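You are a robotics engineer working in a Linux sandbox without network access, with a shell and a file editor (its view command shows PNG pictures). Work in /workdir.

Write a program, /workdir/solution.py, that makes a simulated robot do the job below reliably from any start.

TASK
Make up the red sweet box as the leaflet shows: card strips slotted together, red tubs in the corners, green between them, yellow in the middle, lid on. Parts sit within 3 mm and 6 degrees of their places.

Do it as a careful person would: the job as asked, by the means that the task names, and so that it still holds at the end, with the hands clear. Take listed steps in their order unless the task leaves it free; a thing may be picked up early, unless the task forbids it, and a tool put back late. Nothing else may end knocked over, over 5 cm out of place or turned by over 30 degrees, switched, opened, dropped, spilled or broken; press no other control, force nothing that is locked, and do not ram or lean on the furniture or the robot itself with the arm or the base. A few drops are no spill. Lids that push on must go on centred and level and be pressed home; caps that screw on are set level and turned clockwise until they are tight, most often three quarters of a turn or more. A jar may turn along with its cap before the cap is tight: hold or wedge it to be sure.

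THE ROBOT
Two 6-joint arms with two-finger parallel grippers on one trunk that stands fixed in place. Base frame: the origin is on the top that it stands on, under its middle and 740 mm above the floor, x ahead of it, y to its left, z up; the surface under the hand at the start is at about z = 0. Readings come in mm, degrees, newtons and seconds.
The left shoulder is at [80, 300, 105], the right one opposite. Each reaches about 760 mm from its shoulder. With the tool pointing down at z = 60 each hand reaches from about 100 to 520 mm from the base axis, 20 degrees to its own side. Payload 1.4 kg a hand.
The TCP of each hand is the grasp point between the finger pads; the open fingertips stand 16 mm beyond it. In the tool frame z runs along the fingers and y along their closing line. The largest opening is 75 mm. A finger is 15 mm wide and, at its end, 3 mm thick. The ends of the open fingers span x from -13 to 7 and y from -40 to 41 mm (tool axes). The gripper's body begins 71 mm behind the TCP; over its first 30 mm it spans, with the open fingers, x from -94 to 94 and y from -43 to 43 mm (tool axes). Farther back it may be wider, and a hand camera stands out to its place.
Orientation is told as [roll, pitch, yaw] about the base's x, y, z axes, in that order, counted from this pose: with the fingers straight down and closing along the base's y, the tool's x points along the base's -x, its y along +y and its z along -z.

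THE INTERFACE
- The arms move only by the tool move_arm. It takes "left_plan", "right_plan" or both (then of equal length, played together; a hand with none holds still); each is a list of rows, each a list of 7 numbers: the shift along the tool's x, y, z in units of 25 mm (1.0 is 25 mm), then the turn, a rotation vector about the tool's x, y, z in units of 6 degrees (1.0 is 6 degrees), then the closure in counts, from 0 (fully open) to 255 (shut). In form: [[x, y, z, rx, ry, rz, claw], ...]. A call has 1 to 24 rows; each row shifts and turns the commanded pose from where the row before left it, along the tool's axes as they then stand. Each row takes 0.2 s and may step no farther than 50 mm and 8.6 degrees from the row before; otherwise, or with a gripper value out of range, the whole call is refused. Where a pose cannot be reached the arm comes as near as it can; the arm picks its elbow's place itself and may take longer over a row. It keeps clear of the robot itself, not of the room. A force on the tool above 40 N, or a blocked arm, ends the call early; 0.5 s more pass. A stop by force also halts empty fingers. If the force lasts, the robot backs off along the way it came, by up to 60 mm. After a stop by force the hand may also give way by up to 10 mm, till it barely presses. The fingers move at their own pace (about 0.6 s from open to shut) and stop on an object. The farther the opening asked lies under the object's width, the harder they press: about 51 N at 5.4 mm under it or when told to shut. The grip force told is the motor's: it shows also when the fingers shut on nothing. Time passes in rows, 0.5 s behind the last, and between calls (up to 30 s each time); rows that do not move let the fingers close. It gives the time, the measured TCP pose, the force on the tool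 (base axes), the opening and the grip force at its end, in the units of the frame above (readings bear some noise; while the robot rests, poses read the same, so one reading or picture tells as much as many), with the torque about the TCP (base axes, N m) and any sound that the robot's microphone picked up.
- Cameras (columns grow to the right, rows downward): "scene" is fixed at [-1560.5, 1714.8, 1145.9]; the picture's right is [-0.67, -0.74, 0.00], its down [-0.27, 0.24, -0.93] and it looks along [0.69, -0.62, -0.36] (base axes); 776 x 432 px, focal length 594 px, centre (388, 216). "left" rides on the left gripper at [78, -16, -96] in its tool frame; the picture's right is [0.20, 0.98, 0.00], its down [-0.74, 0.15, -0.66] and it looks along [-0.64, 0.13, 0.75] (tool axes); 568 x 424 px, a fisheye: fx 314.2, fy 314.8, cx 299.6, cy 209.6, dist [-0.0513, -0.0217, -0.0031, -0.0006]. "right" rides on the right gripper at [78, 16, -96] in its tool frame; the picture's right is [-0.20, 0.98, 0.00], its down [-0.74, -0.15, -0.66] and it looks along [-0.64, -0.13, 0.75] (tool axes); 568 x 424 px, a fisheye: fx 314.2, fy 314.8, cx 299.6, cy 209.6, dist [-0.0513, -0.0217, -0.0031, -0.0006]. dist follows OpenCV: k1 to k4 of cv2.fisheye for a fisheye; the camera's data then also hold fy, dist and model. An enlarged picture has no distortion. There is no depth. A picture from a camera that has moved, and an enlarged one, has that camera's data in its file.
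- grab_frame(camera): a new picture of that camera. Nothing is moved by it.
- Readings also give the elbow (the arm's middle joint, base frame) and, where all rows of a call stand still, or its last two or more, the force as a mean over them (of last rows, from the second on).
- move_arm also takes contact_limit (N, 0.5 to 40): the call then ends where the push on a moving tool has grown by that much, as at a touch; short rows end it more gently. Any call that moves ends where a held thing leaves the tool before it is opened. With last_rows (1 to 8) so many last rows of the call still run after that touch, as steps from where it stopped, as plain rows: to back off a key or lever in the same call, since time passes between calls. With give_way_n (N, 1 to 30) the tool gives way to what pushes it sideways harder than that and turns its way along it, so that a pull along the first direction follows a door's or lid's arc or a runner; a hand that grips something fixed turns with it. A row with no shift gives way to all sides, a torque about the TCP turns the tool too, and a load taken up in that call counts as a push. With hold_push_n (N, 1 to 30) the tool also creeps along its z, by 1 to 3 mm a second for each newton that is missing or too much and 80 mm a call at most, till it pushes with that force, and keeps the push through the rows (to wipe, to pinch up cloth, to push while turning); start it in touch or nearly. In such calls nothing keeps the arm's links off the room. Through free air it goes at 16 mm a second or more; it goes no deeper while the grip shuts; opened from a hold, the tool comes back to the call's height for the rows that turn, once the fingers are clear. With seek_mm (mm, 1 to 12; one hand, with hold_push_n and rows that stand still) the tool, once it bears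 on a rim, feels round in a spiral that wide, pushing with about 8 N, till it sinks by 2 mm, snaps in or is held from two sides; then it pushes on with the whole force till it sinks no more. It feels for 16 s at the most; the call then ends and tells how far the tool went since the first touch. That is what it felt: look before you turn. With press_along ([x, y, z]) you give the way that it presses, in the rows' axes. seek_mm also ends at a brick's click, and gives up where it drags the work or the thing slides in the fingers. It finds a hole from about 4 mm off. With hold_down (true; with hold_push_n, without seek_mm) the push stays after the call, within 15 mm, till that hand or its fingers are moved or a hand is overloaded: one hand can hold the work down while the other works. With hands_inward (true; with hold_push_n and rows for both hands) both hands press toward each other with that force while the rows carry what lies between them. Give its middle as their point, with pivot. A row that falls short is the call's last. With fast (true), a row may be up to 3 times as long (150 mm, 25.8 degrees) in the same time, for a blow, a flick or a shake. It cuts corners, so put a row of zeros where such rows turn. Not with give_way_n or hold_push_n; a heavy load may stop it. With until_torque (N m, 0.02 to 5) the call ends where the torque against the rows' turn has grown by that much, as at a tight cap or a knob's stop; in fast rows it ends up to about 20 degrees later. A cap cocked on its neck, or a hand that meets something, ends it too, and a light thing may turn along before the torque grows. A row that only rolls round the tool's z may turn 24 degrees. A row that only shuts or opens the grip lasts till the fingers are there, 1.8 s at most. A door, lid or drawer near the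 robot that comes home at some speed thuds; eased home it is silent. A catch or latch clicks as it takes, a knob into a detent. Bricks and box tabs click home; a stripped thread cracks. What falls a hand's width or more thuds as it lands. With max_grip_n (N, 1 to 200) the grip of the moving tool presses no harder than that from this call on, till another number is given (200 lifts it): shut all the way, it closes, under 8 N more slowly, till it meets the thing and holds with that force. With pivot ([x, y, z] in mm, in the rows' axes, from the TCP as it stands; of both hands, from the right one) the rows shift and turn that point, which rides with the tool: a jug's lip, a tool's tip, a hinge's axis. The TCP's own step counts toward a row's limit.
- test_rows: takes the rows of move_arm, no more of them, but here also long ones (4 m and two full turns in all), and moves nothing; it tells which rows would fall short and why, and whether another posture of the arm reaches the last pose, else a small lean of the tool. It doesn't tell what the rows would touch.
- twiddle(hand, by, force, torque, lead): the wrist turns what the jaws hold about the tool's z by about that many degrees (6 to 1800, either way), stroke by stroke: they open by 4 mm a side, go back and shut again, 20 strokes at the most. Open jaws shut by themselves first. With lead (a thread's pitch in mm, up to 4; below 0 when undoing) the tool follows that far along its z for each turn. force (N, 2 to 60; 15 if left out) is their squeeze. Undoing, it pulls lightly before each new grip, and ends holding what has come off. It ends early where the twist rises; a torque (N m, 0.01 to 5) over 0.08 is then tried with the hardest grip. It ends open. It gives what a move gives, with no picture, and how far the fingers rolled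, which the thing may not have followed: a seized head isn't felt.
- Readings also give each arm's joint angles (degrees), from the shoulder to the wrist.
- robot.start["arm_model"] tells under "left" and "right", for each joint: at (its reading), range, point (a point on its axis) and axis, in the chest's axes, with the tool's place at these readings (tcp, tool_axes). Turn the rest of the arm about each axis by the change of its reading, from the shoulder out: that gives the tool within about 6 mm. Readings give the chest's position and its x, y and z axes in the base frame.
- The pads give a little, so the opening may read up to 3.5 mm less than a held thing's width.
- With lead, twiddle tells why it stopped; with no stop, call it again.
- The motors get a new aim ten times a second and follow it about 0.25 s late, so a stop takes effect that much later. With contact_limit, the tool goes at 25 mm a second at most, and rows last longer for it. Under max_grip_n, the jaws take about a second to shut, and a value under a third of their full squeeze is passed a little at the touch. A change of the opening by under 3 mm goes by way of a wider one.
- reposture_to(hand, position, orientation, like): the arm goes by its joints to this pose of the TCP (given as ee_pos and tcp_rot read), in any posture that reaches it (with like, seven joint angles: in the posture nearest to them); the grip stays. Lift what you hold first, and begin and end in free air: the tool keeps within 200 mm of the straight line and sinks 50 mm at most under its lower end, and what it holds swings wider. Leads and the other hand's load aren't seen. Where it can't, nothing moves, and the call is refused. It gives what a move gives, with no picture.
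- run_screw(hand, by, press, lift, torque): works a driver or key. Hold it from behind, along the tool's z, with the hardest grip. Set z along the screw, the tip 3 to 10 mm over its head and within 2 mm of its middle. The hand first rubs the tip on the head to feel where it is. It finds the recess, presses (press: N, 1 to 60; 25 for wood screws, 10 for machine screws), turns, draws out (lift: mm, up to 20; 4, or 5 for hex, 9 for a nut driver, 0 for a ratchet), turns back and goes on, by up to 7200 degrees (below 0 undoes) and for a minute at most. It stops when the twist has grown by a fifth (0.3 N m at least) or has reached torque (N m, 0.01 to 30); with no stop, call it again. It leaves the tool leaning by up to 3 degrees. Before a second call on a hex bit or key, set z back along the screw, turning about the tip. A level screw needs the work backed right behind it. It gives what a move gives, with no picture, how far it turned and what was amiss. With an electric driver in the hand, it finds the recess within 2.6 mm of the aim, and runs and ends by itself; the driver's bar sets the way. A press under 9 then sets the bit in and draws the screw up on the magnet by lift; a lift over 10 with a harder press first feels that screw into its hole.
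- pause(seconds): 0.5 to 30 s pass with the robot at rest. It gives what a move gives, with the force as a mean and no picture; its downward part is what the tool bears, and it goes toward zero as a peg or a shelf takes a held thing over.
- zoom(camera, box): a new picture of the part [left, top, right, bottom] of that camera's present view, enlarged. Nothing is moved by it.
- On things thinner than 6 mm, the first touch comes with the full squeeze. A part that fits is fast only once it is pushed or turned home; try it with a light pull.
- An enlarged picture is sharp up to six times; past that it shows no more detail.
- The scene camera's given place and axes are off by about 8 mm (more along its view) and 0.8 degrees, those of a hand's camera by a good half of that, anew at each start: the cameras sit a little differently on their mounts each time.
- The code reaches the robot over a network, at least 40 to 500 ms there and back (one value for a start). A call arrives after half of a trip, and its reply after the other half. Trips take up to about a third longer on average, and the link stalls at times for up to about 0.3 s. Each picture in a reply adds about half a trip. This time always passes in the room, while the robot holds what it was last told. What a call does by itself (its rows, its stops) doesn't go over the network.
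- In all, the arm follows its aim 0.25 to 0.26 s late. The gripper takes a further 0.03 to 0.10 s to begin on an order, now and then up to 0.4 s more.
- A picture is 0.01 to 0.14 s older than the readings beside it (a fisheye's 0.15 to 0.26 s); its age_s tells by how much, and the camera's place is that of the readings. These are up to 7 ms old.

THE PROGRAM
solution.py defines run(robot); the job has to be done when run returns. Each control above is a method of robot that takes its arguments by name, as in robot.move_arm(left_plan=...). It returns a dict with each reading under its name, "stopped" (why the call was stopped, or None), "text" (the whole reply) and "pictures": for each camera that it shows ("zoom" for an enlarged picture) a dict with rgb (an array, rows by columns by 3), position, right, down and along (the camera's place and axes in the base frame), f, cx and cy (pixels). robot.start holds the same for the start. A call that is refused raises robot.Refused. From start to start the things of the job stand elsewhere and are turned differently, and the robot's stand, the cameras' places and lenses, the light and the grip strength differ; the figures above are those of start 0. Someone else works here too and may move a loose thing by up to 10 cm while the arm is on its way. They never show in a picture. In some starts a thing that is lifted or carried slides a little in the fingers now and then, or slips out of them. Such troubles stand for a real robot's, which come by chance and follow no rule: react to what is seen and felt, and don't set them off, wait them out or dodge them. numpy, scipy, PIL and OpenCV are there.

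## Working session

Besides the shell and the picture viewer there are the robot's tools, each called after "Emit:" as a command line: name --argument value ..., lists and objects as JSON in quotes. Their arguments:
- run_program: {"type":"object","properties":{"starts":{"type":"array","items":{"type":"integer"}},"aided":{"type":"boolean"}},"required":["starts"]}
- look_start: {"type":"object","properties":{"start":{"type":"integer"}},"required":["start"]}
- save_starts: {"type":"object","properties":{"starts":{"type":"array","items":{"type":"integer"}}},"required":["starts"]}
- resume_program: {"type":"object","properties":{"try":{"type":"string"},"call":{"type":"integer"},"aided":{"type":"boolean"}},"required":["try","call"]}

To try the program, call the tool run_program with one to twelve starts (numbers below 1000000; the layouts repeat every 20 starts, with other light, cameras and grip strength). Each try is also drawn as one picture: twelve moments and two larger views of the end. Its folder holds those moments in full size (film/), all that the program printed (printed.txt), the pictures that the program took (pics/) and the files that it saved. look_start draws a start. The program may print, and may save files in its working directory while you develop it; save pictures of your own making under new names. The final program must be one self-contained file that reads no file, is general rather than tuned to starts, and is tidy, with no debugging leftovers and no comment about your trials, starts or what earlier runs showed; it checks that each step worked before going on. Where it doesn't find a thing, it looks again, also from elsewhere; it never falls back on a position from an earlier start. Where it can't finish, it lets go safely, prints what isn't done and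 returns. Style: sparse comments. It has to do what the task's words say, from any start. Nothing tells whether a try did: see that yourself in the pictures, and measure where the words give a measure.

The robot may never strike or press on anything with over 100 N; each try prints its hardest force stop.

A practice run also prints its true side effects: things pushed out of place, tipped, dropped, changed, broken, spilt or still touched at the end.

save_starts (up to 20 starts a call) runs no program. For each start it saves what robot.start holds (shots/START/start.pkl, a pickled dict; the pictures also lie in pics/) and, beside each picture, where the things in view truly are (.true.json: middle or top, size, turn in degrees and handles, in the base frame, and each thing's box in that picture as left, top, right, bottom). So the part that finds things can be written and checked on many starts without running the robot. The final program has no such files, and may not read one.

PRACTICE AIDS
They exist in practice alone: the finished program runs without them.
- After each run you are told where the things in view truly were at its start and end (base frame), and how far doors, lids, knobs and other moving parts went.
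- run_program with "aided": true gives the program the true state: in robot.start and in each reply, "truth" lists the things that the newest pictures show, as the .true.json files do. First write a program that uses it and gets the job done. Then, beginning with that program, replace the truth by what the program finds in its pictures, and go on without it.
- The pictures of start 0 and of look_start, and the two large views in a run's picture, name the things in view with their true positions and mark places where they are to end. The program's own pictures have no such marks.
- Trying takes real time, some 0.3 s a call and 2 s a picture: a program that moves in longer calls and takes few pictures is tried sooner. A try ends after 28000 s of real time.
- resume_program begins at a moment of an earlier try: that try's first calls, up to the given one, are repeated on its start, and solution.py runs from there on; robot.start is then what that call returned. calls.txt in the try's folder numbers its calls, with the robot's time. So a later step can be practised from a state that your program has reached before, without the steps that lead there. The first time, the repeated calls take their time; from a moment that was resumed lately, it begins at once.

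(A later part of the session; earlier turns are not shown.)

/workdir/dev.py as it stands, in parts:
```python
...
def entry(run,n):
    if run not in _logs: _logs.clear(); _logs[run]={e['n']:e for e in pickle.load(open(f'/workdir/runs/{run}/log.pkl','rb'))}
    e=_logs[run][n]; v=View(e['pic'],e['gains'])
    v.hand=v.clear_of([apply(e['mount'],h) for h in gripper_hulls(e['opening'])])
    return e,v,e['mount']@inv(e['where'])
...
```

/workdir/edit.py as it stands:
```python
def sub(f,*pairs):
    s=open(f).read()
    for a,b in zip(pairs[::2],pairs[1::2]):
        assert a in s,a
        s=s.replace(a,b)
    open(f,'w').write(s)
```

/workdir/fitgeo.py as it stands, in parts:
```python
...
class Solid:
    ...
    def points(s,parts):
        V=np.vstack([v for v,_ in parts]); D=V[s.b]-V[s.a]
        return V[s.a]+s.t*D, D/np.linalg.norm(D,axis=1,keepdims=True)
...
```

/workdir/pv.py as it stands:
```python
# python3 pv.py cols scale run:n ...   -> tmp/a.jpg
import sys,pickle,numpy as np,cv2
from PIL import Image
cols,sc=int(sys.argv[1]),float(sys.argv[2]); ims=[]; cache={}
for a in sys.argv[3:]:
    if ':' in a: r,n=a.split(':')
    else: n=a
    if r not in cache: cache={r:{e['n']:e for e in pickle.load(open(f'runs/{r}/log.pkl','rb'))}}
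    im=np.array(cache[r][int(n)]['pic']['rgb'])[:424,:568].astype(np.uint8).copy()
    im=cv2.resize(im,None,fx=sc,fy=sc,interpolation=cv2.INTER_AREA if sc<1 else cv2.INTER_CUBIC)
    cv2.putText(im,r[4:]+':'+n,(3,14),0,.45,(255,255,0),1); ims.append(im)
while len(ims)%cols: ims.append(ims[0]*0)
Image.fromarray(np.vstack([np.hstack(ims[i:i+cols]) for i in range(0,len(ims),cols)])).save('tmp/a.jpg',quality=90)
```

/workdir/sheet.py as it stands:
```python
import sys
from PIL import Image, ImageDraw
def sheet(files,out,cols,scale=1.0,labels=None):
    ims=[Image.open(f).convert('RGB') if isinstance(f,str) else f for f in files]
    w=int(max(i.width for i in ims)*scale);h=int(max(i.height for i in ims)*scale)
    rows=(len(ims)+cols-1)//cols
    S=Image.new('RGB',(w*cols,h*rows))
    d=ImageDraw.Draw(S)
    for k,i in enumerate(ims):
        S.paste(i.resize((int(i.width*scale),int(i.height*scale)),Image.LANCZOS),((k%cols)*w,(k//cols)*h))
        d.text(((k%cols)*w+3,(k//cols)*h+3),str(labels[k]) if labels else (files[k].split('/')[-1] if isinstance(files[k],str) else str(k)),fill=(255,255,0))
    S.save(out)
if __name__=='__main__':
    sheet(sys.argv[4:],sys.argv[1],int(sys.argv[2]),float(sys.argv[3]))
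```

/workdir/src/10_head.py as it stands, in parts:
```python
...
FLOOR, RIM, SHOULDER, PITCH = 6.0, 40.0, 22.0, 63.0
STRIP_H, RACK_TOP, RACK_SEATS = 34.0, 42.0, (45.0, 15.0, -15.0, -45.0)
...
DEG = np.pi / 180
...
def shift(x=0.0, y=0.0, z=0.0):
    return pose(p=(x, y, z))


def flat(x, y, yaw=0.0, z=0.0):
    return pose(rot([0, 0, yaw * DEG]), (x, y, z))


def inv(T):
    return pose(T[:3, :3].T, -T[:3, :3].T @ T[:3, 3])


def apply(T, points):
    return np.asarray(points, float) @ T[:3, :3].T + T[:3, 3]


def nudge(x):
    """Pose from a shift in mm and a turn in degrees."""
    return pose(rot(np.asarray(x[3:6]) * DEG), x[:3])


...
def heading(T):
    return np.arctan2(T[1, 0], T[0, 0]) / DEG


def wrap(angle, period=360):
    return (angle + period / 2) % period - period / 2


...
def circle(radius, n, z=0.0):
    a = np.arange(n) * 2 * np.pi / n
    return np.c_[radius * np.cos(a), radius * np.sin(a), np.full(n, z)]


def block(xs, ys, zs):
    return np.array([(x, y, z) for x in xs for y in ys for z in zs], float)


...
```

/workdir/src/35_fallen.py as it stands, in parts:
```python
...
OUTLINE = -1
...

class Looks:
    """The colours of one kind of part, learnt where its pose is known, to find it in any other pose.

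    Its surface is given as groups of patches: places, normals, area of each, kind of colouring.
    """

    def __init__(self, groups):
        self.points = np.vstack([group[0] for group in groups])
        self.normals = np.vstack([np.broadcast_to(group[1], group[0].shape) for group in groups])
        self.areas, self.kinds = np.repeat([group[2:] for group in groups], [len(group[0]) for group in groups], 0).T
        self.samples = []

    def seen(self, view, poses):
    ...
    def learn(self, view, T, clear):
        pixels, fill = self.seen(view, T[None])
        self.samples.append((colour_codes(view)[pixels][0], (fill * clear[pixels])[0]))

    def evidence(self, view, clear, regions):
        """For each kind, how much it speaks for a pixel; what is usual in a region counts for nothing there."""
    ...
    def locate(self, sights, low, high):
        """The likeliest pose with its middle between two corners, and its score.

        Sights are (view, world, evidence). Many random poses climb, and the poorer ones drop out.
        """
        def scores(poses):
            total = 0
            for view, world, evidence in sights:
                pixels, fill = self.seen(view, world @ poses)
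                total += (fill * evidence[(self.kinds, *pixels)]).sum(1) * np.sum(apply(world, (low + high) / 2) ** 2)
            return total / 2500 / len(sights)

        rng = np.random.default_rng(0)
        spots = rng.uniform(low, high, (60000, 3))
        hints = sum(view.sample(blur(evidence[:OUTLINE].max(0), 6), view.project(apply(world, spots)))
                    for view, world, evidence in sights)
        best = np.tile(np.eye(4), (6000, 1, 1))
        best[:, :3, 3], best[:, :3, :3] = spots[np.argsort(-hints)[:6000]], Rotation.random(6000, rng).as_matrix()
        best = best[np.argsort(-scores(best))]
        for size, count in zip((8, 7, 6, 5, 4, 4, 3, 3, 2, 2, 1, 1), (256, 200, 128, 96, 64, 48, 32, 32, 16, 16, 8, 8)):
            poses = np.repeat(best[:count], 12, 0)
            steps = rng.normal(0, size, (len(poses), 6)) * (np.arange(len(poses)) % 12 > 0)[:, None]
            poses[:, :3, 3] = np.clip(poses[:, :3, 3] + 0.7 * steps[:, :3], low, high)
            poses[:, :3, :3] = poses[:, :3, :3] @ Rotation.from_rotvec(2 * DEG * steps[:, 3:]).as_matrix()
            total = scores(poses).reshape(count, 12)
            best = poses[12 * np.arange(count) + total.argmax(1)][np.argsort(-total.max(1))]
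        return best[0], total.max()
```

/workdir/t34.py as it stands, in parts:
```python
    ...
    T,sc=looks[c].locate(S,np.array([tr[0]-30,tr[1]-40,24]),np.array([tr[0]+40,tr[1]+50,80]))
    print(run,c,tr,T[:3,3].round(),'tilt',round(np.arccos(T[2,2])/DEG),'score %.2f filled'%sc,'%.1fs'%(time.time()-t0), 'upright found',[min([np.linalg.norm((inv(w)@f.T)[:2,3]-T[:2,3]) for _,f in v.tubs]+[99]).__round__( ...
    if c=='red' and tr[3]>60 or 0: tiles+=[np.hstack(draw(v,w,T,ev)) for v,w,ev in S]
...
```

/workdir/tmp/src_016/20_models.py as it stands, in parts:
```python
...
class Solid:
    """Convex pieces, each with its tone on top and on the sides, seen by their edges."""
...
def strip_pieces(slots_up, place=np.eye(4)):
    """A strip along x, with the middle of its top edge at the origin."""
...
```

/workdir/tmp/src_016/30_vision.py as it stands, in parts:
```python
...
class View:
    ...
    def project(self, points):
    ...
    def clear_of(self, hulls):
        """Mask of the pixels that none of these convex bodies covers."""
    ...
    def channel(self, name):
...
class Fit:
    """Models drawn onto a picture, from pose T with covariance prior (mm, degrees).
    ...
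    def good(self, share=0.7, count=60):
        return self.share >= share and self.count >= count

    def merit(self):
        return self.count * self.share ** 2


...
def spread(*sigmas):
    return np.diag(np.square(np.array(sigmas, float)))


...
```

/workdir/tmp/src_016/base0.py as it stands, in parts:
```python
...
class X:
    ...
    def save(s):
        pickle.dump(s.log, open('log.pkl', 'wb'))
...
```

```bash
cd /workdir && for s in 18 5 6 4 13; do echo "== $s"; grep -E "DROP|TROUBLE|END" runs/020_start$s/trace.txt | cut -c1-260; done
```

```text
== 18
[ 79 p22 ] TROUBLE the strip has slipped from the fingers
[ 83 p23 ] DROP [327.8 -38.3] [([358.0, -229.0, 25.0], -7.0, 180), ([354.0, -259.0, 25.0], -7.0, 180)]
[ 86 p24 ] DROP [327.8 -38.3] [([358.0, -229.0, 25.0], -7.0, 180), ([354.0, -259.0, 25.0], -7.0, 180)]
[ 90 p25 ] DROP [327.8 -38.3] [([358.0, -229.0, 25.0], -7.0, 180), ([354.0, -259.0, 25.0], -7.0, 180)]
[101 p28 ] TROUBLE the strip has slipped from the fingers
[105 p29 ] DROP [ 355.7 -255. ] [([358.0, -229.0, 25.0], -7.0, 180), ([357.0, -259.0, 25.0], -7.0, 180)]
[108 p30 ] DROP [ 355.7 -255. ] [([358.0, -229.0, 25.0], -7.0, 180), ([357.0, -259.0, 25.0], -7.0, 180)]
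[112 p31 ] DROP [ 355.7 -255. ] [([358.0, -229.0, 25.0], -7.0, 180), ([357.0, -259.0, 25.0], -7.0, 180)]
[123 p34 ] TROUBLE the strip has slipped from the fingers
[127 p35 ] DROP [ 373.  -178.2] [([370.0, -188.0, 37.0], 12.0, 180), ([357.0, -259.0, 25.0], -7.0, 180)]
[130 p36 ] DROP [ 373.  -178.2] [([370.0, -188.0, 37.0], 12.0, 180), ([357.0, -259.0, 25.0], -7.0, 180)]
[134 p37 ] DROP [ 373.  -178.2] [([370.0, -188.0, 37.0], 12.0, 180), ([357.0, -259.0, 25.0], -7.0, 180)]
== 5
[ 80 p23 ] TROUBLE the strip has slipped from the fingers
[ 84 p24 ] DROP [ 268.7 -243.1] [([253.0, -290.0, 37.0], -8.0, 0), ([246.0, -324.0, 25.0], -9.0, 180), ([241.0, -354.0, 25.0], -9.0, 180)]
[ 87 p25 ] DROP [ 268.7 -243.1] [([253.0, -290.0, 37.0], -8.0, 0), ([246.0, -324.0, 25.0], -9.0, 180), ([241.0, -354.0, 25.0], -9.0, 180)]
[ 91 p26 ] DROP [ 268.7 -243.1] [([253.0, -290.0, 37.0], -8.0, 0), ([246.0, -324.0, 25.0], -9.0, 180), ([241.0, -354.0, 25.0], -9.0, 180)]
[103 p29 ] TROUBLE the strip has slipped from the fingers
[107 p30 ] DROP [ 274.1 -192.9] [([253.0, -290.0, 37.0], -8.0, 0), ([246.0, -324.0, 25.0], -9.0, 180), ([258.0, -210.0, 44.0], 45.0, 83)]
[110 p31 ] DROP [ 274.1 -192.9] [([253.0, -290.0, 37.0], -8.0, 0), ([246.0, -324.0, 25.0], -9.0, 180), ([258.0, -210.0, 44.0], 45.0, 83)]
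[114 p32 ] DROP [ 274.1 -192.9] [([253.0, -290.0, 37.0], -8.0, 0), ([246.0, -324.0, 25.0], -9.0, 180), ([258.0, -210.0, 44.0], 45.0, 83)]
[125 p35 ] TROUBLE the strip has slipped from the fingers
[129 p36 ] DROP [ 290.1 -254.2] [([250.0, -309.0, 22.0], -9.0, 90), ([286.0, -260.0, 19.0], 25.0, 67), ([258.0, -209.0, 39.0], 42.0, 101)]
[132 p37 ] DROP [ 290.1 -254.2] [([250.0, -309.0, 22.0], -9.0, 90), ([286.0, -260.0, 19.0], 25.0, 67), ([258.0, -209.0, 39.0], 42.0, 101)]
[136 p38 ] DROP [ 290.1 -254.2] [([250.0, -309.0, 22.0], -9.0, 90), ([286.0, -260.0, 19.0], 25.0, 67), ([258.0, -209.0, 39.0], 42.0, 101)]
== 6
[ 53 p16 ] TROUBLE the strip has slipped from the fingers
[ 57 p17 ] DROP [299.6 -17.4] [([298.0, -34.0, 25.0], 9.0, 91), ([287.0, -276.0, 25.0], 5.0, 180), ([290.0, -306.0, 25.0], 5.0, 180)]
[ 60 p18 ] DROP [299.6 -17.4] [([298.0, -34.0, 25.0], 9.0, 91), ([287.0, -276.0, 25.0], 5.0, 180), ([290.0, -306.0, 25.0], 5.0, 180)]
[ 64 p19 ] DROP [299.6 -17.4] [([298.0, -34.0, 25.0], 9.0, 91), ([287.0, -276.0, 25.0], 5.0, 180), ([290.0, -306.0, 25.0], 5.0, 180)]
[105 p30 ] TROUBLE the strip has slipped from the fingers
[109 p31 ] DROP [ 305.7 -136.7] [([298.0, -34.0, 25.0], 9.0, 91), ([287.0, -276.0, 25.0], 5.0, 180), ([323.0, -164.0, 35.0], 57.0, 80)]
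[112 p32 ] DROP [ 305.7 -136.7] [([298.0, -34.0, 25.0], 9.0, 91), ([287.0, -276.0, 25.0], 5.0, 180), ([323.0, -164.0, 35.0], 57.0, 80)]
[116 p33 ] DROP [ 305.7 -136.7] [([298.0, -34.0, 25.0], 9.0, 91), ([287.0, -276.0, 25.0], 5.0, 180), ([323.0, -164.0, 35.0], 57.0, 80)]
[127 p36 ] TROUBLE the strip has slipped from the fingers
[131 p37 ] DROP [ 298.  -266.8] [([298.0, -34.0, 25.0], 9.0, 91), ([289.0, -276.0, 25.0], 5.0, 180), ([323.0, -164.0, 35.0], 57.0, 80)]
[134 p38 ] DROP [ 298.  -266.8] [([298.0, -34.0, 25.0], 9.0, 91), ([289.0, -276.0, 25.0], 5.0, 180), ([323.0, -164.0, 35.0], 57.0, 80)]
[138 p39 ] DROP [ 298.  -266.8] [([298.0, -34.0, 25.0], 9.0, 91), ([289.0, -276.0, 25.0], 5.0, 180), ([323.0, -164.0, 35.0], 57.0, 80)]
== 4
[ 49 p15 ] TROUBLE the strip has slipped from the fingers
[ 53 p16 ] DROP [355.2  32.7] [([352.0, 72.0, 8.0], -4.0, 90), ([370.0, -210.0, 25.0], 0.0, 180), ([370.0, -240.0, 25.0], 0.0, 180)]
[ 56 p17 ] DROP [355.2  32.7] [([352.0, 72.0, 8.0], -4.0, 90), ([370.0, -210.0, 25.0], 0.0, 180), ([370.0, -240.0, 25.0], 0.0, 180)]
[ 60 p18 ] DROP [355.2  32.7] [([352.0, 72.0, 8.0], -4.0, 90), ([370.0, -210.0, 25.0], 0.0, 180), ([370.0, -240.0, 25.0], 0.0, 180)]
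[ 71 p21 ] TROUBLE the strip has slipped from the fingers
[ 75 p22 ] DROP [349.7 -31.4] [([352.0, 72.0, 8.0], -4.0, 90), ([370.0, -210.0, 25.0], 0.0, 180), ([370.0, -240.0, 25.0], 0.0, 180)]
[ 78 p23 ] DROP [349.7 -31.4] [([352.0, 72.0, 8.0], -4.0, 90), ([370.0, -210.0, 25.0], 0.0, 180), ([370.0, -240.0, 25.0], 0.0, 180)]
[ 82 p24 ] DROP [349.7 -31.4] [([352.0, 72.0, 8.0], -4.0, 90), ([370.0, -210.0, 25.0], 0.0, 180), ([370.0, -240.0, 25.0], 0.0, 180)]
[ 95 p27 ] TROUBLE the strip has slipped from the fingers
[ 99 p28 ] DROP [340.  -29.4] [([352.0, 72.0, 8.0], -4.0, 90), ([370.0, -210.0, 25.0], 0.0, 180), ([329.0, -41.0, 42.0], 65.0, 90)]
[102 p29 ] DROP [340.  -29.4] [([352.0, 72.0, 8.0], -4.0, 90), ([370.0, -210.0, 25.0], 0.0, 180), ([329.0, -41.0, 42.0], 65.0, 90)]
[106 p30 ] DROP [340.  -29.4] [([352.0, 72.0, 8.0], -4.0, 90), ([370.0, -210.0, 25.0], 0.0, 180), ([329.0, -41.0, 42.0], 65.0, 90)]
[118 p33 ] TROUBLE the strip has slipped from the fingers
[122 p34 ] DROP [ 376.1 -212.3] [([352.0, 72.0, 8.0], -4.0, 90), ([370.0, -210.0, 25.0], -1.0, 180), ([329.0, -41.0, 42.0], 65.0, 90)]
[125 p35 ] DROP [ 376.1 -212.3] [([352.0, 72.0, 8.0], -4.0, 90), ([370.0, -210.0, 25.0], -1.0, 180), ([329.0, -41.0, 42.0], 65.0, 90)]
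[129 p36 ] DROP [ 376.1 -212.3] [([352.0, 72.0, 8.0], -4.0, 90), ([370.0, -210.0, 25.0], -1.0, 180), ([329.0, -41.0, 42.0], 65.0, 90)]
== 13
[ 81 p21 ] TROUBLE the strip has slipped from the fingers
[ 85 p22 ] DROP [ 253.7 -181.9] [([280.0, -361.0, 25.0], -2.0, 180), ([279.0, -391.0, 25.0], -2.0, 180)]
[ 88 p23 ] DROP [ 253.7 -181.9] [([280.0, -361.0, 25.0], -2.0, 180), ([279.0, -391.0, 25.0], -2.0, 180)]
[ 92 p24 ] DROP [ 253.7 -181.9] [([280.0, -361.0, 25.0], -2.0, 180), ([279.0, -391.0, 25.0], -2.0, 180)]
[103 p27 ] TROUBLE the strip has slipped from the fingers
[107 p28 ] DROP [ 287.9 -369.1] [([280.0, -361.0, 25.0], -2.0, 180), ([281.0, -392.0, 25.0], -2.0, 180)]
[110 p29 ] DROP [ 287.9 -369.1] [([280.0, -361.0, 25.0], -2.0, 180), ([281.0, -392.0, 25.0], -2.0, 180)]
[114 p30 ] DROP [ 287.9 -369.1] [([280.0, -361.0, 25.0], -2.0, 180), ([281.0, -392.0, 25.0], -2.0, 180)]
[126 p33 ] TROUBLE the strip has slipped from the fingers
[130 p34 ] DROP [ 303.5 -233.8] [([299.0, -272.0, 47.0], 43.0, 165), ([281.0, -392.0, 25.0], -2.0, 180)]
[133 p35 ] DROP [ 303.5 -233.8] [([299.0, -272.0, 47.0], 43.0, 165), ([281.0, -392.0, 25.0], -2.0, 180)]
[137 p36 ] DROP [ 303.5 -233.8] [([299.0, -272.0, 47.0], 43.0, 165), ([281.0, -392.0, 25.0], -2.0, 180)]
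```

```bash
cd /workdir && python3 - <<'P'
import json,glob
for s in range(20):
    f=glob.glob(f'shots/{s}/pics/*scene*.true.json')
    t=json.load(open(f[0]))
    t=t if isinstance(t,list) else t.get('things',t)
    if s==0:
        for x in t: print({k:v for k,v in x.items() if k!='box'})
    print(s,[(x['name'][:9],[int(v) for v in x.get('centre',x.get('top'))[:2]],int(x.get('yaw',0))) for x in t if not ('tub' in x['name'] and 'tray' not in x['name']) and 'card' not in x['name']])
P
```

```text
Traceback (most recent call last):
  File "<stdin>", line 4, in <module>
IndexError: list index out of range
```

View /workdir/start0/pics/000_scene.png

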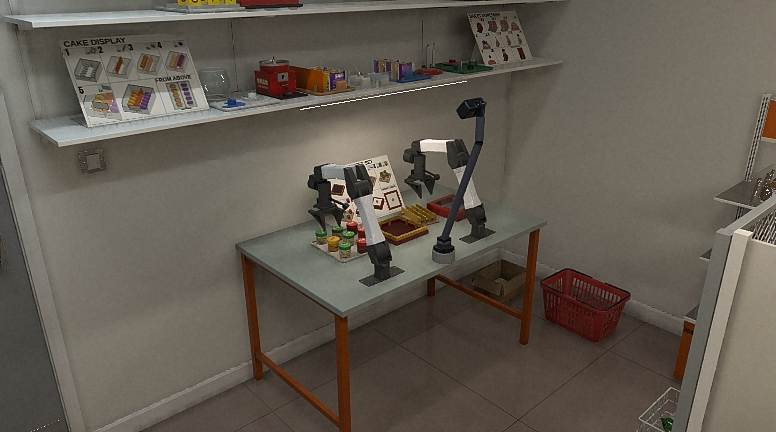

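```bash
cd /workdir && ls shots | head -30 | tr '\n' ' '; find shots/3 -type f | head; python3 - <<'P'
import json,glob
for s in range(20):
    f=glob.glob(f'shots/{s}/**/*scene*true.json',recursive=True)
    if not f: continue
    t=json.load(open(f[0]))
    t=t if isinstance(t,list) else t.get('things',t)
    if s==1:
        for x in t: print({k:v for k,v in x.items() if k!='box'})
    print(s,[(x['name'][:9],[int(v) for v in x.get('centre',x.get('top'))[:2]],int(x.get('yaw',0))) for x in t if not ('tub' in x['name'] and 'tray' not in x['name']) and 'card' not in x['name']])
P
python3 - <<'P'
import json,numpy as np
c=json.load(open('/workdir/start0/pics/000_scene.json'))
p,r,d,a=[np.array(c[k]) for k in('position','right','down','along')]
for u,v in((236,243),(342,316),(547,221),(440,178)):
    ray=a+r*(u-c['cx'])/c['f']+d*(v-c['cy'])/c['f']; print((p-ray*p[2]/ray[2]).round())
P
```

```text
0 1 10 11 12 13 14 15 16 17 18 19 2 3 4 5 6 7 8 9 shots/3/start.pkl
shots/3/pics/000_scene.png
shots/3/pics/000_left.json
shots/3/pics/000_left.png
shots/3/pics/000_scene.json
shots/3/pics/000_scene.true.json
shots/3/pics/000_right.true.json
shots/3/pics/000_right.png
shots/3/pics/000_left.true.json
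shots/3/pics/000_right.json
3 [('red sweet', [395, -85], -87), ('sweet box', [438, -533], -73), ('strip rac', [401, -313], -90)]
4 [('red sweet', [347, 2], -94), ('sweet box', [378, -410], -108), ('white tub', [375, 280], -90)]
5 [('red sweet', [262, -104], -90), ('sweet box', [280, -510], -90), ('strip rac', [248, -309], -99), ('white tub', [269, 176], -85)]
6 [('red sweet', [297, -51], -87), ('sweet box', [425, -523], -96), ('white tub', [311, 231], -92)]
13 [('red sweet', [253, -154], -88), ('sweet box', [296, -585], -95), ('strip rac', [281, -346], -92)]
14 [('red sweet', [220, -140], -89), ('sweet box', [340, -604], -60), ('sweet set', [519, -146], -91)]
19 [('red sweet', [218, -55], -93), ('sweet box', [316, -495], -112), ('white tub', [267, 219], -89), ('strip rac', [237, -264], -96)]
[841. 527.   0.]
[-23. 562.   0.]
[  15. -812.    0.]
[ 892. -934.    0.]
```

```bash
cd /workdir && python3 - <<'P'
import json,glob
for s in range(20):
    t={}
    for f in glob.glob(f'shots/{s}/pics/*true.json'):
        a=json.load(open(f)); a=a if isinstance(a,list) else a.get('things',a)
        for x in a: t[x['name']]=x
    if s==5:
        for x in t.values():
            if 'tub ' not in x['name'] or 'tray' in x['name']: print({k:v for k,v in x.items() if k!='box'})
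    print(s,[(x['name'][:9],[int(v) for v in x.get('centre',x.get('top'))[:2]]) for x in t.values() if not ('tub' in x['name'] and 'tray' not in x['name']) and 'card' not in x['name']])
P
ls runs | tr '\n' ' '
```

```text
0 []
1 []
2 []
3 [('red sweet', [395, -85]), ('sweet box', [438, -533]), ('strip rac', [401, -313])]
4 [('red sweet', [347, 2]), ('sweet box', [378, -410]), ('white tub', [375, 280])]
{'name': 'red sweet box', 'centre': [262.0, -104.0, 20.0], 'size': [208.0, 208.0, 40.0], 'yaw': -90.0, 'tilt': 0, 'foot_top_z': [0.0, 40.0]}
{'name': 'slotted card strip', 'centre': [241.0, -354.0, 25.0], 'size': [184.0, 3.0, 34.0], 'yaw': -9.0, 'tilt': 180, 'foot_top_z': [8.0, 42.0]}
{'name': 'pistachio tub', 'centre': [352.0, 184.0, 35.0], 'size': [54.0, 54.0, 54.0], 'yaw': -81.0, 'tilt': 0, 'foot_top_z': [8.0, 62.0]}
{'name': 'red date tub', 'centre': [359.0, 100.0, 35.0], 'size': [54.0, 54.0, 54.0], 'yaw': -84.0, 'tilt': 0, 'foot_top_z': [8.0, 62.0]}
{'name': 'kumquat tub', 'centre': [261.0, 260.0, 35.0], 'size': [54.0, 54.0, 54.0], 'yaw': -69.0, 'tilt': 0, 'foot_top_z': [8.0, 62.0]}
{'name': 'sweet box lid', 'centre': [280.0, -510.0, 36.0], 'size': [208.0, 208.0, 72.0], 'yaw': -90.0, 'tilt': 0, 'foot_top_z': [0.0, 72.0]}
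{'name': 'strip rack', 'centre': [248.0, -309.0, 10.0], 'size': [124.0, 200.0, 20.0], 'yaw': -99.0, 'tilt': 0, 'foot_top_z': [0.0, 20.0]}
{'name': 'white tub tray', 'centre': [269.0, 176.0, 7.0], 'size': [255.0, 255.0, 13.0], 'yaw': -85.0, 'tilt': 0, 'foot_top_z': [0.0, 13.0]}
5 [('red sweet', [262, -104]), ('sweet box', [280, -510]), ('strip rac', [248, -309]), ('white tub', [269, 176])]
6 [('red sweet', [297, -51]), ('sweet box', [425, -523]), ('white tub', [311, 231])]
7 []
8 []
9 []
10 []
11 []
12 []
13 [('red sweet', [253, -154]), ('sweet box', [296, -585]), ('strip rac', [281, -346])]
14 [('red sweet', [220, -140]), ('sweet box', [340, -604]), ('sweet set', [519, -146])]
15 []
16 []
17 []
18 []
19 [('red sweet', [218, -55]), ('sweet box', [316, -495]), ('white tub', [267, 219]), ('strip rac', [237, -264])]
001_start0 003_start6 004_start6 005_start19 005_start4 006_start4 006_start6 007_start4 008_start4 009_start6 010_start6 011_start6 012_start0 012_start1 012_start2 014_start19 014_start3 015_start7 016_start10 016_start7 016_start8 016_start9 018_start11 018_start12 018_start13 018_start14 018_start8 018_start9 019_start15 019_start16 019_start17 020_start13 020_start18 020_start4 020_start5 020_start6 
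```

```bash
cd /workdir && cat > t40.py <<'P'
from dev import *
for r in sorted(glob.glob('runs/01[4-9]*')+glob.glob('runs/02*')):
    try: L=pickle.load(open(r+'/log.pkl','rb'))
    except Exception: continue
    t=open(r+'/trace.txt').read()
    import re
    tubs=np.array([[int(v) for v in m.split(',') if v] for l in re.findall(r'\] tubs (.*) known',t)[:4] for m in re.findall(r'\[(.*?)\]',l)])
    e=L[-1]; P=e['places']
    lid=[x['lid'][:2,3] for x in L if abs(x['lid'][0,3]-330)>1e-6]
    print(r[5:],'box',P['box'][:2,3].round(),'rack',P['rack'][:2,3].round(),'tubs',len(tubs) and (tubs[:,:2].min(0),tubs[:,:2].max(0)),'lid',lid and lid[0].round())
P
python3 t40.py
```

```text
Traceback (most recent call last):
  File "/workdir/t40.py", line 9, in <module>
    lid=[x['lid'][:2,3] for x in L if abs(x['lid'][0,3]-330)>1e-6]
                                          ~^^^^^^^
KeyError: 'lid'
```

```bash
cd /workdir && sed -i "s/for x in L if abs/for x in L if 'lid' in x and abs/; s/P=e\['places'\]/P=e.get('places')/" t40.py && sed -i "s/runs\/01\[4-9\]/runs\/01[6-9]/" t40.py && python3 t40.py
```

```text
016_start10 box [ 279. -125.] rack [ 294. -338.] tubs (array([218,  45]), array([401, 238])) lid [ 338. -539.]
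016_start7 box [287.  47.] rack [ 335. -141.] tubs (array([244, 245]), array([420, 418])) lid []
016_start8 box [381. -79.] rack [ 362. -303.] tubs (array([257,  99]), array([448, 269])) lid [ 470. -570.]
016_start9 box [ 273. -119.] rack [ 326. -299.] tubs (array([212,  78]), array([386, 249])) lid []
018_start11 box [319. -46.] rack [ 344. -255.] tubs (array([277, 146]), array([458, 321])) lid [ 389. -483.]
018_start12 box [290. -58.] rack [ 276. -272.] tubs (array([223, 133]), array([406, 325])) lid [ 401. -513.]
018_start13 box [ 254. -154.] rack [ 283. -345.] tubs (array([187,  45]), array([361, 218])) lid [ 300. -585.]
018_start14 box [ 219. -141.] rack [ 248. -349.] tubs (array([181,  31]), array([360, 217])) lid []
018_start8 box [381. -79.] rack [ 362. -304.] tubs (array([257,  99]), array([443, 270])) lid [ 471. -574.]
018_start9 box [320. -87.] rack [ 323. -285.] tubs (array([213,  91]), array([387, 264])) lid [ 441. -522.]
019_start15 box [378.   6.] rack [ 359. -204.] tubs (array([283, 196]), array([455, 366])) lid []
019_start16 box [324. -47.] rack [ 320. -259.] tubs (array([234, 147]), array([406, 317])) lid []
019_start17 box [242. -84.] rack [ 305. -287.] tubs (array([165, 102]), array([354, 285])) lid []
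020_start13 box [ 253. -152.] rack [ 283. -343.] tubs 0 lid []
020_start18 box [332.  -6.] rack [ 357. -223.] tubs 0 lid []
020_start4 box [354.   0.] rack [ 377. -197.] tubs 0 lid []
020_start5 box [265. -98.] rack [ 254. -305.] tubs 0 lid []
020_start6 box [300. -47.] rack [ 291. -260.] tubs 0 lid []
```

```bash
cd /workdir && python3 pv.py 4 0.62 020_start18:23 35 020_start5:24 30 020_start6:17 31 020_start4:16 28 020_start13:22 23 34 020_start5:36 && python3 - <<'P'
from dev import *
for r,ns in (('020_start18',(23,29,35)),('020_start13',(22,23,24,28,34)),('020_start4',(16,22,28))):
    for n in ns:
        e,v,w=entry(r,n); print(r,n,e['rack'],len(e['strips']),[(x['centre'],x['yaw'],x['tilt'],x['foot_top_z']) for x in e['truth'] if 'card' in x['name']])
P
```

```text
020_start18 23 {-15.0: np.False_, -45.0: np.False_} 1 [([329.0, 34.0, 23.0], -3.0, 0, [6.0, 40.0]), ([326.0, -29.0, 23.0], -3.0, 0, [6.0, 40.0]), ([358.0, -229.0, 25.0], -7.0, 180, [8.0, 42.0]), ([354.0, -259.0, 25.0], -7.0, 180, [8.0, 42.0])]
020_start18 29 {-15.0: np.False_} 1 [([329.0, 34.0, 23.0], -3.0, 0, [6.0, 40.0]), ([326.0, -29.0, 23.0], -3.0, 0, [6.0, 40.0]), ([358.0, -229.0, 25.0], -7.0, 180, [8.0, 42.0]), ([357.0, -259.0, 25.0], -7.0, 180, [8.0, 42.0])]
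020_start18 35 {} 1 [([329.0, 34.0, 23.0], -3.0, 0, [6.0, 40.0]), ([326.0, -29.0, 23.0], -3.0, 0, [6.0, 40.0]), ([370.0, -188.0, 37.0], 12.0, 180, [20.0, 54.0]), ([357.0, -259.0, 25.0], -7.0, 180, [8.0, 42.0])]
020_start13 22 {-15.0: np.False_, -45.0: False} 1 [([251.0, -123.0, 23.0], 2.0, 0, [6.0, 40.0]), ([255.0, -186.0, 23.0], 2.0, 0, [6.0, 40.0]), ([280.0, -361.0, 25.0], -2.0, 180, [8.0, 42.0]), ([279.0, -391.0, 25.0], -2.0, 180, [8.0, 42.0])]
020_start13 23 {-15.0: np.False_, -45.0: False} 1 [([251.0, -123.0, 23.0], 2.0, 0, [6.0, 40.0]), ([255.0, -186.0, 23.0], 2.0, 0, [6.0, 40.0]), ([280.0, -361.0, 25.0], -2.0, 180, [8.0, 42.0]), ([279.0, -391.0, 25.0], -2.0, 180, [8.0, 42.0])]
020_start13 24 {-15.0: np.False_, -45.0: False} 1 [([251.0, -123.0, 23.0], 2.0, 0, [6.0, 40.0]), ([255.0, -186.0, 23.0], 2.0, 0, [6.0, 40.0]), ([280.0, -361.0, 25.0], -2.0, 180, [8.0, 42.0]), ([279.0, -391.0, 25.0], -2.0, 180, [8.0, 42.0])]
020_start13 28 {-15.0: np.False_} 1 [([251.0, -123.0, 23.0], 2.0, 0, [6.0, 40.0]), ([255.0, -186.0, 23.0], 2.0, 0, [6.0, 40.0]), ([280.0, -361.0, 25.0], -2.0, 180, [8.0, 42.0]), ([281.0, -392.0, 25.0], -2.0, 180, [8.0, 42.0])]
020_start13 34 {} 1 [([251.0, -123.0, 23.0], 2.0, 0, [6.0, 40.0]), ([255.0, -186.0, 23.0], 2.0, 0, [6.0, 40.0]), ([299.0, -272.0, 47.0], 43.0, 165, [8.0, 87.0]), ([281.0, -392.0, 25.0], -2.0, 180, [8.0, 42.0])]
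020_start4 16 {15.0: np.True_, -15.0: np.False_, -45.0: np.False_} 0 [([352.0, 72.0, 8.0], -4.0, 90, [6.0, 9.0]), ([370.0, -180.0, 25.0], 0.0, 0, [8.0, 42.0]), ([370.0, -210.0, 25.0], 0.0, 180, [8.0, 42.0]), ([370.0, -240.0, 25.0], 0.0, 180, [8.0, 42.0])]
020_start4 22 {-15.0: np.False_, -45.0: np.False_} 0 [([352.0, 72.0, 8.0], -4.0, 90, [6.0, 9.0]), ([344.0, -29.0, 23.0], -4.0, 0, [6.0, 40.0]), ([370.0, -210.0, 25.0], 0.0, 180, [8.0, 42.0]), ([370.0, -240.0, 25.0], 0.0, 180, [8.0, 42.0])]
020_start4 28 {-15.0: np.False_} 0 [([352.0, 72.0, 8.0], -4.0, 90, [6.0, 9.0]), ([344.0, -29.0, 23.0], -4.0, 0, [6.0, 40.0]), ([370.0, -210.0, 25.0], 0.0, 180, [8.0, 42.0]), ([329.0, -41.0, 42.0], 65.0, 90, [40.0, 43.0])]
```

View /workdir/tmp/a.jpg

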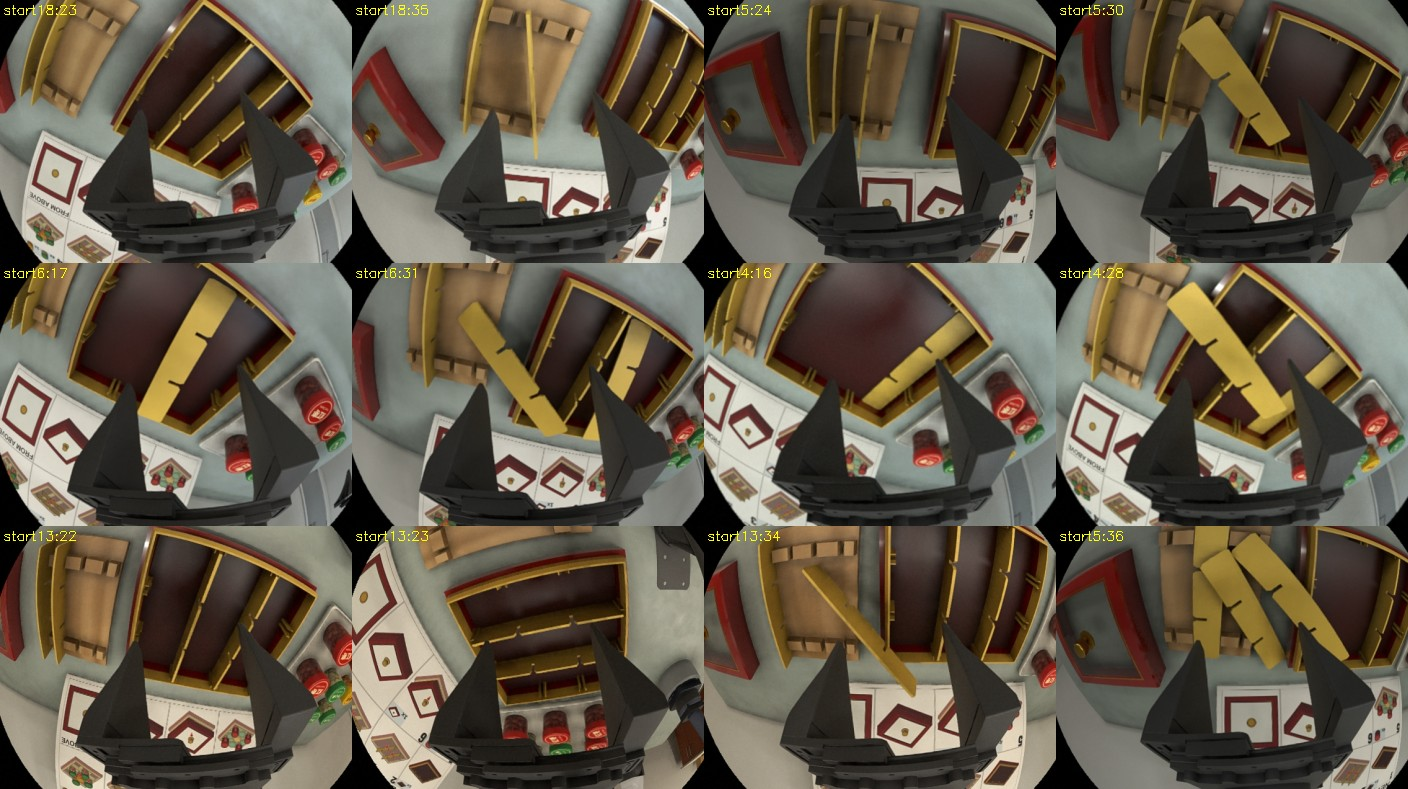

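```bash
cd /workdir && cp -r src tmp/src_020 && python3 - <<'P'
from edit import sub
sub('src/35_fallen.py',
'''class Looks:''',
'''def strip_patches():
    """Patches about a strip's middle; all but the outline are of one kind."""
    along, half = np.arange(-86, 87, 11.5), STRIP_H / 2
    groups = []
    for side in (-1, 1):
        groups += [(block(along, [1.5 * side], (-12, -4, 4, 12)), [0, side, 0], 98, 0),
                   (block(along, [0], [half * side]), [0, 0, side], 100, 0),
                   (block(along, [1.5 * side], (-half, half)), [0, side, 0], 100, OUTLINE),
                   (block((-92, 92), [1.5 * side], (-12, -4, 4, 12)), [0, side, 0], 200, OUTLINE)]
    return groups


class Looks:''',
'''        self.samples = []
''','''        self.radii = np.sqrt(np.square(self.points).sum(1).mean() - np.square(self.points).mean(0))
        self.samples = []
''',
'''Rotation.from_rotvec(2 * DEG * steps[:, 3:])''','''Rotation.from_rotvec(steps[:, 3:] / self.radii)''')
P
cat > t41.py <<'P'
from dev import *
import sys
STRIP_HULL=[block((x,x+46),(-2,2),(0,-STRIP_H)) for x in range(-92,92,46)]
def teach(run):
    looks=Looks(strip_patches())
    for n in range(1,20):
        e,v,w=entry(run,n)
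        if e['load'] or e['places']['rack'][0,3]==0 or e['hand']!='right' or not any(e['rack'].values()): continue
        for seat in e['rack']: looks.learn(v,w@e['places']['rack']@shift(y=seat,z=RACK_TOP-17),v.hand&(v.channel('yellow')>0.3))
        if len(looks.samples)>=8: break
    return looks
def sight(looks,run,n,extra=()):
    e,v,w=entry(run,n); B=w@e['places']['box']; R=w@e['places']['rack']
    places=[R@shift(y=s,z=RACK_TOP) for s in e['rack']]+[B@s for _,s in e['strips']]
    hulls=[apply(T,h) for T in places for h in STRIP_HULL]
    hulls+=[apply(B@flat(0,0,90*k),block((88,99),(y,y+50),(SHOULDER,RIM))) for k in range(4) for y in range(-100,100,50)]
    clear=v.hand&v.clear_of(hulls)
    cut=lambda T,a,b,z0,z1:[apply(T,block((x,x+a/2),(y,y+b/2),(z0,z1))) for x in np.arange(-a,a,a/2) for y in np.arange(-b,b,b/2)]
    regions=[1-v.clear_of(cut(R,100,62,0,20))][:int(sys.argv[1])]
    return v,w,looks.evidence(v,clear,regions)
cases=[('020_start18',23,(328,-38),(326,-29,23,-3,0)),('020_start18',35,(373,-178),(370,-188,37,12,180)),('020_start5',24,(269,-243),(253,-290,37,-8,0)),
('020_start5',30,(274,-193),(258,-210,44,45,83)),('020_start6',17,(300,-17),(298,-34,25,9,91)),('020_start6',31,(306,-137),(323,-164,35,57,80)),
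('020_start4',16,(355,33),(352,72,8,-4,90)),('020_start4',28,(340,-29),(329,-41,42,65,90)),('020_start13',22,(254,-182),(255,-186,23,2,0)),('020_start13',34,(303,-234),(299,-272,47,43,165))]
tiles=[];L={}
for run,n,spot,tr in cases:
    if run not in L: L[run]=teach(run)
    looks=L[run]; S=[sight(looks,run,k) for k in (n,n+1,n+2)]; t0=time.time()
    T,sc=looks.locate(S[:1],np.r_[np.array(spot)-120,2],np.r_[np.array(spot)+120,70])
    a=f'one {T[:3,3].round()} {wrap(heading(T),180):.0f} {sc:.2f}'
    T,sc=looks.locate(S,np.r_[T[:2,3]-50,2],np.r_[T[:2,3]+50,70])
    print(run[4:],n,tr,a,'| three',T[:3,3].round(),round(wrap(heading(T),180)),'tilt',round(np.arccos(T[2,2])/DEG),'score %.2f'%sc,'%.1fs'%(time.time()-t0))
    v,w,ev=S[0]; im=np.clip(128+50*np.dstack([ev[0]]*3),0,255).astype(np.uint8)
    for u in v.project(apply(w@T,looks.points[looks.kinds==-1])): cv2.circle(im,tuple(u.round().astype(int)),1,(255,0,0),-1)
    tiles.append(cv2.resize(im,None,fx=.5,fy=.5,interpolation=cv2.INTER_AREA))
Image.fromarray(np.vstack([np.hstack(tiles[i:i+5]) for i in range(0,10,5)])).save('tmp/a.jpg',quality=90)
P
python3 t41.py 0; python3 t41.py 1
```

```text
start18 23 (326, -29, 23, -3, 0) one [336. -49.  50.] -6 3.06 | three [319. -37.  23.] -4 tilt 180 score 2.48 2.8s
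start18 35 (370, -188, 37, 12, 180) one [ 302. -254.   58.] 2 2.90 | three [ 352. -269.   23.] -7 tilt 178 score 2.27 2.8s
start5 24 (253, -290, 37, -8, 0) one [ 231. -282.   33.] -4 1.96 | three [ 258. -284.   36.] -7 tilt 179 score 2.92 2.6s
start5 30 (258, -210, 44, 45, 83) one [ 262. -205.   45.] 46 5.33 | three [ 262. -205.   46.] 46 tilt 100 score 4.61 2.6s
start6 17 (298, -34, 25, 9, 91) one [282. -36.  29.] 8 6.29 | three [305. -30.  28.] 9 tilt 90 score 5.01 2.5s
start6 31 (323, -164, 35, 57, 80) one [ 335. -171.   11.] 59 4.12 | three [ 327. -161.   36.] 57 tilt 92 score 3.82 2.7s
start4 16 (352, 72, 8, -4, 90) one [288.  46.  66.] -42 4.96 | three [334.  71.  12.] -5 tilt 75 score 2.97 2.5s
start4 28 (329, -41, 42, 65, 90) one [326. -43.  66.] 69 6.47 | three [335. -43.  42.] 65 tilt 86 score 5.05 2.6s
start13 22 (255, -186, 23, 2, 0) one [ 203. -193.   67.] -27 2.29 | three [ 248. -184.   24.] 3 tilt 177 score 2.37 2.6s
start13 34 (299, -272, 47, 43, 165) one [ 303. -275.   35.] 44 3.08 | three [ 297. -272.   48.] 44 tilt 15 score 2.43 2.7s
start18 23 (326, -29, 23, -3, 0) one [336. -49.  50.] -6 3.06 | three [319. -37.  23.] -4 tilt 180 score 2.48 2.9s
start18 35 (370, -188, 37, 12, 180) one [322. -73.  64.] -27 2.50 | three [327. -35.  19.] -9 tilt 6 score 1.36 2.8s
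start5 24 (253, -290, 37, -8, 0) one [ 215. -280.   55.] -7 1.12 | three [ 262. -285.   36.] -7 tilt 179 score 1.30 2.8s
start5 30 (258, -210, 44, 45, 83) one [ 263. -207.   41.] 46 4.40 | three [ 261. -205.   44.] 46 tilt 82 score 3.61 3.0s
start6 17 (298, -34, 25, 9, 91) one [282. -36.  29.] 8 6.29 | three [305. -30.  28.] 9 tilt 90 score 5.01 2.8s
start6 31 (323, -164, 35, 57, 80) one [ 326. -167.   31.] 59 3.55 | three [ 327. -161.   37.] 58 tilt 86 score 3.10 2.6s
start4 16 (352, 72, 8, -4, 90) one [288.  46.  66.] -42 4.96 | three [334.  71.  12.] -5 tilt 75 score 2.97 2.7s
start4 28 (329, -41, 42, 65, 90) one [334. -46.  46.] 68 6.65 | three [335. -45.  41.] 65 tilt 88 score 5.01 2.7s
start13 22 (255, -186, 23, 2, 0) one [ 201. -193.   65.] -20 2.33 | three [ 242. -184.   23.] 3 tilt 1 score 2.31 2.7s
start13 34 (299, -272, 47, 43, 165) one [ 192. -187.   21.] -4 3.28 | three [ 226. -185.   23.] 3 tilt 3 score 1.63 2.7s
```

View /workdir/tmp/a.jpg

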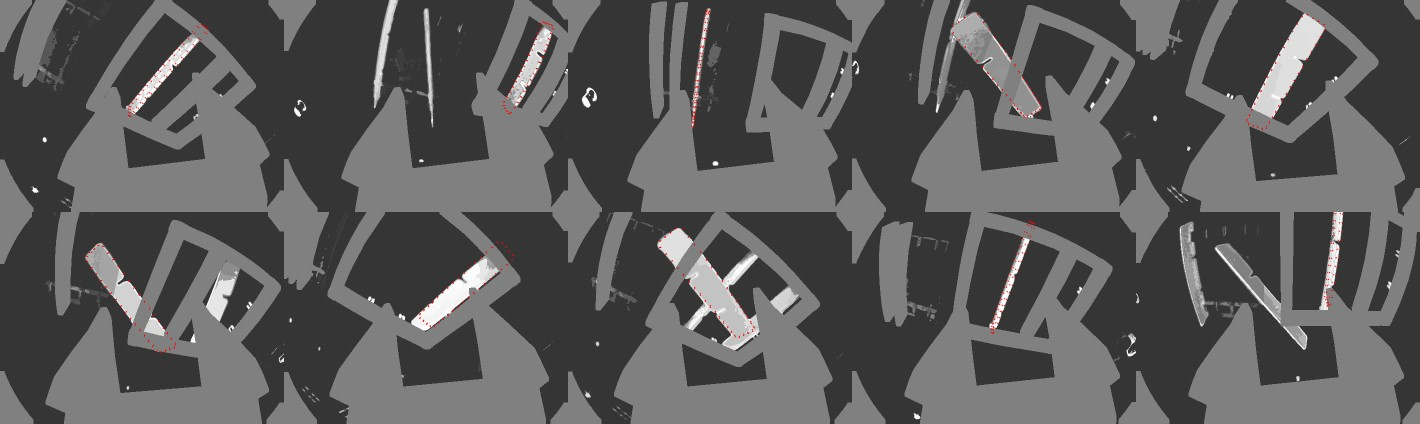

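```bash
cd /workdir && cat > t42.py <<'P'
exec(open('t41.py').read().split('tiles=[]')[0])
MODEL=Solid(strip_pieces(True,shift(z=17)),spacing=2.0)
def refine(S,T):
    best=[]
    for flip in (0,180):
        for x in (-18,-6,6,18):
            P=T@nudge([x,0,0,flip,0,0]); merit=0
            for k,(v,w,_) in enumerate(S+S):
                f=Fit(v,[(MODEL,v.hand)],w@P,spread(5,2,2,5,1,1),8 if k<3 else 4)
                if f.good(.4,30): P=inv(w)@f.T
                merit+=f.merit()*(k>=3)
            best.append((merit,flip,P))
    best.sort(key=lambda b:-b[0]); return best
L={}
for run,n,spot,tr in cases:
    if run not in L: L[run]=teach(run)
    looks=L[run]; S=[sight(looks,run,k) for k in (n,n+1,n+2)]
    T,sc=looks.locate(S,np.r_[np.array(tr[:2])-40,2],np.r_[np.array(tr[:2])+40,70]); t0=time.time()
    b=refine(S,T); P=b[0][2]
    print(run[4:],n,tr,P[:3,3].round(),round(wrap(heading(P),180)),'tilt',round(np.arccos(P[2,2])/DEG),[(round(m),f) for m,f,_ in b[:6]],'%.1fs'%(time.time()-t0))
P
python3 t42.py 0
```

```text
start18 23 (326, -29, 23, -3, 0) [329. -37.  23.] -4 tilt 1 [(348, 0), (348, 0), (318, 0), (256, 180), (255, 180), (229, 180)] 0.9s
start18 35 (370, -188, 37, 12, 180) [ 369. -197.   38.] 11 tilt 180 [(518, 0), (518, 0), (518, 0), (503, 0), (379, 180), (362, 180)] 1.0s
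start5 24 (253, -290, 37, -8, 0) [ 258. -284.   37.] -7 tilt 0 [(583, 0), (408, 180), (407, 180), (351, 0), (313, 0), (284, 180)] 1.0s
start5 30 (258, -210, 44, 45, 83) [ 262. -205.   45.] 46 tilt 85 [(718, 0), (718, 0), (441, 0), (425, 180), (425, 180), (218, 0)] 1.1s
start6 17 (298, -34, 25, 9, 91) [302. -32.  25.] 9 tilt 91 [(661, 180), (661, 180), (661, 180), (331, 0), (331, 0), (182, 0)] 1.2s
start6 31 (323, -164, 35, 57, 80) [ 327. -162.   35.] 57 tilt 80 [(575, 180), (575, 180), (282, 0), (282, 0), (168, 0), (151, 180)] 0.9s
start4 16 (352, 72, 8, -4, 90) [359.  69.  12.] -5 tilt 94 [(399, 180), (397, 180), (397, 180), (305, 0), (304, 0), (304, 0)] 1.1s
start4 28 (329, -41, 42, 65, 90) [335. -44.  43.] 65 tilt 90 [(520, 180), (520, 180), (281, 180), (265, 0), (265, 0), (140, 0)] 1.1s
start13 22 (255, -186, 23, 2, 0) [ 254. -184.   23.] 3 tilt 1 [(312, 180), (309, 180), (297, 180), (238, 0), (238, 0), (182, 0)] 1.1s
start13 34 (299, -272, 47, 43, 165) [ 299. -270.   48.] 43 tilt 165 [(490, 0), (488, 0), (488, 0), (293, 180), (290, 180), (264, 180)] 0.9s
```

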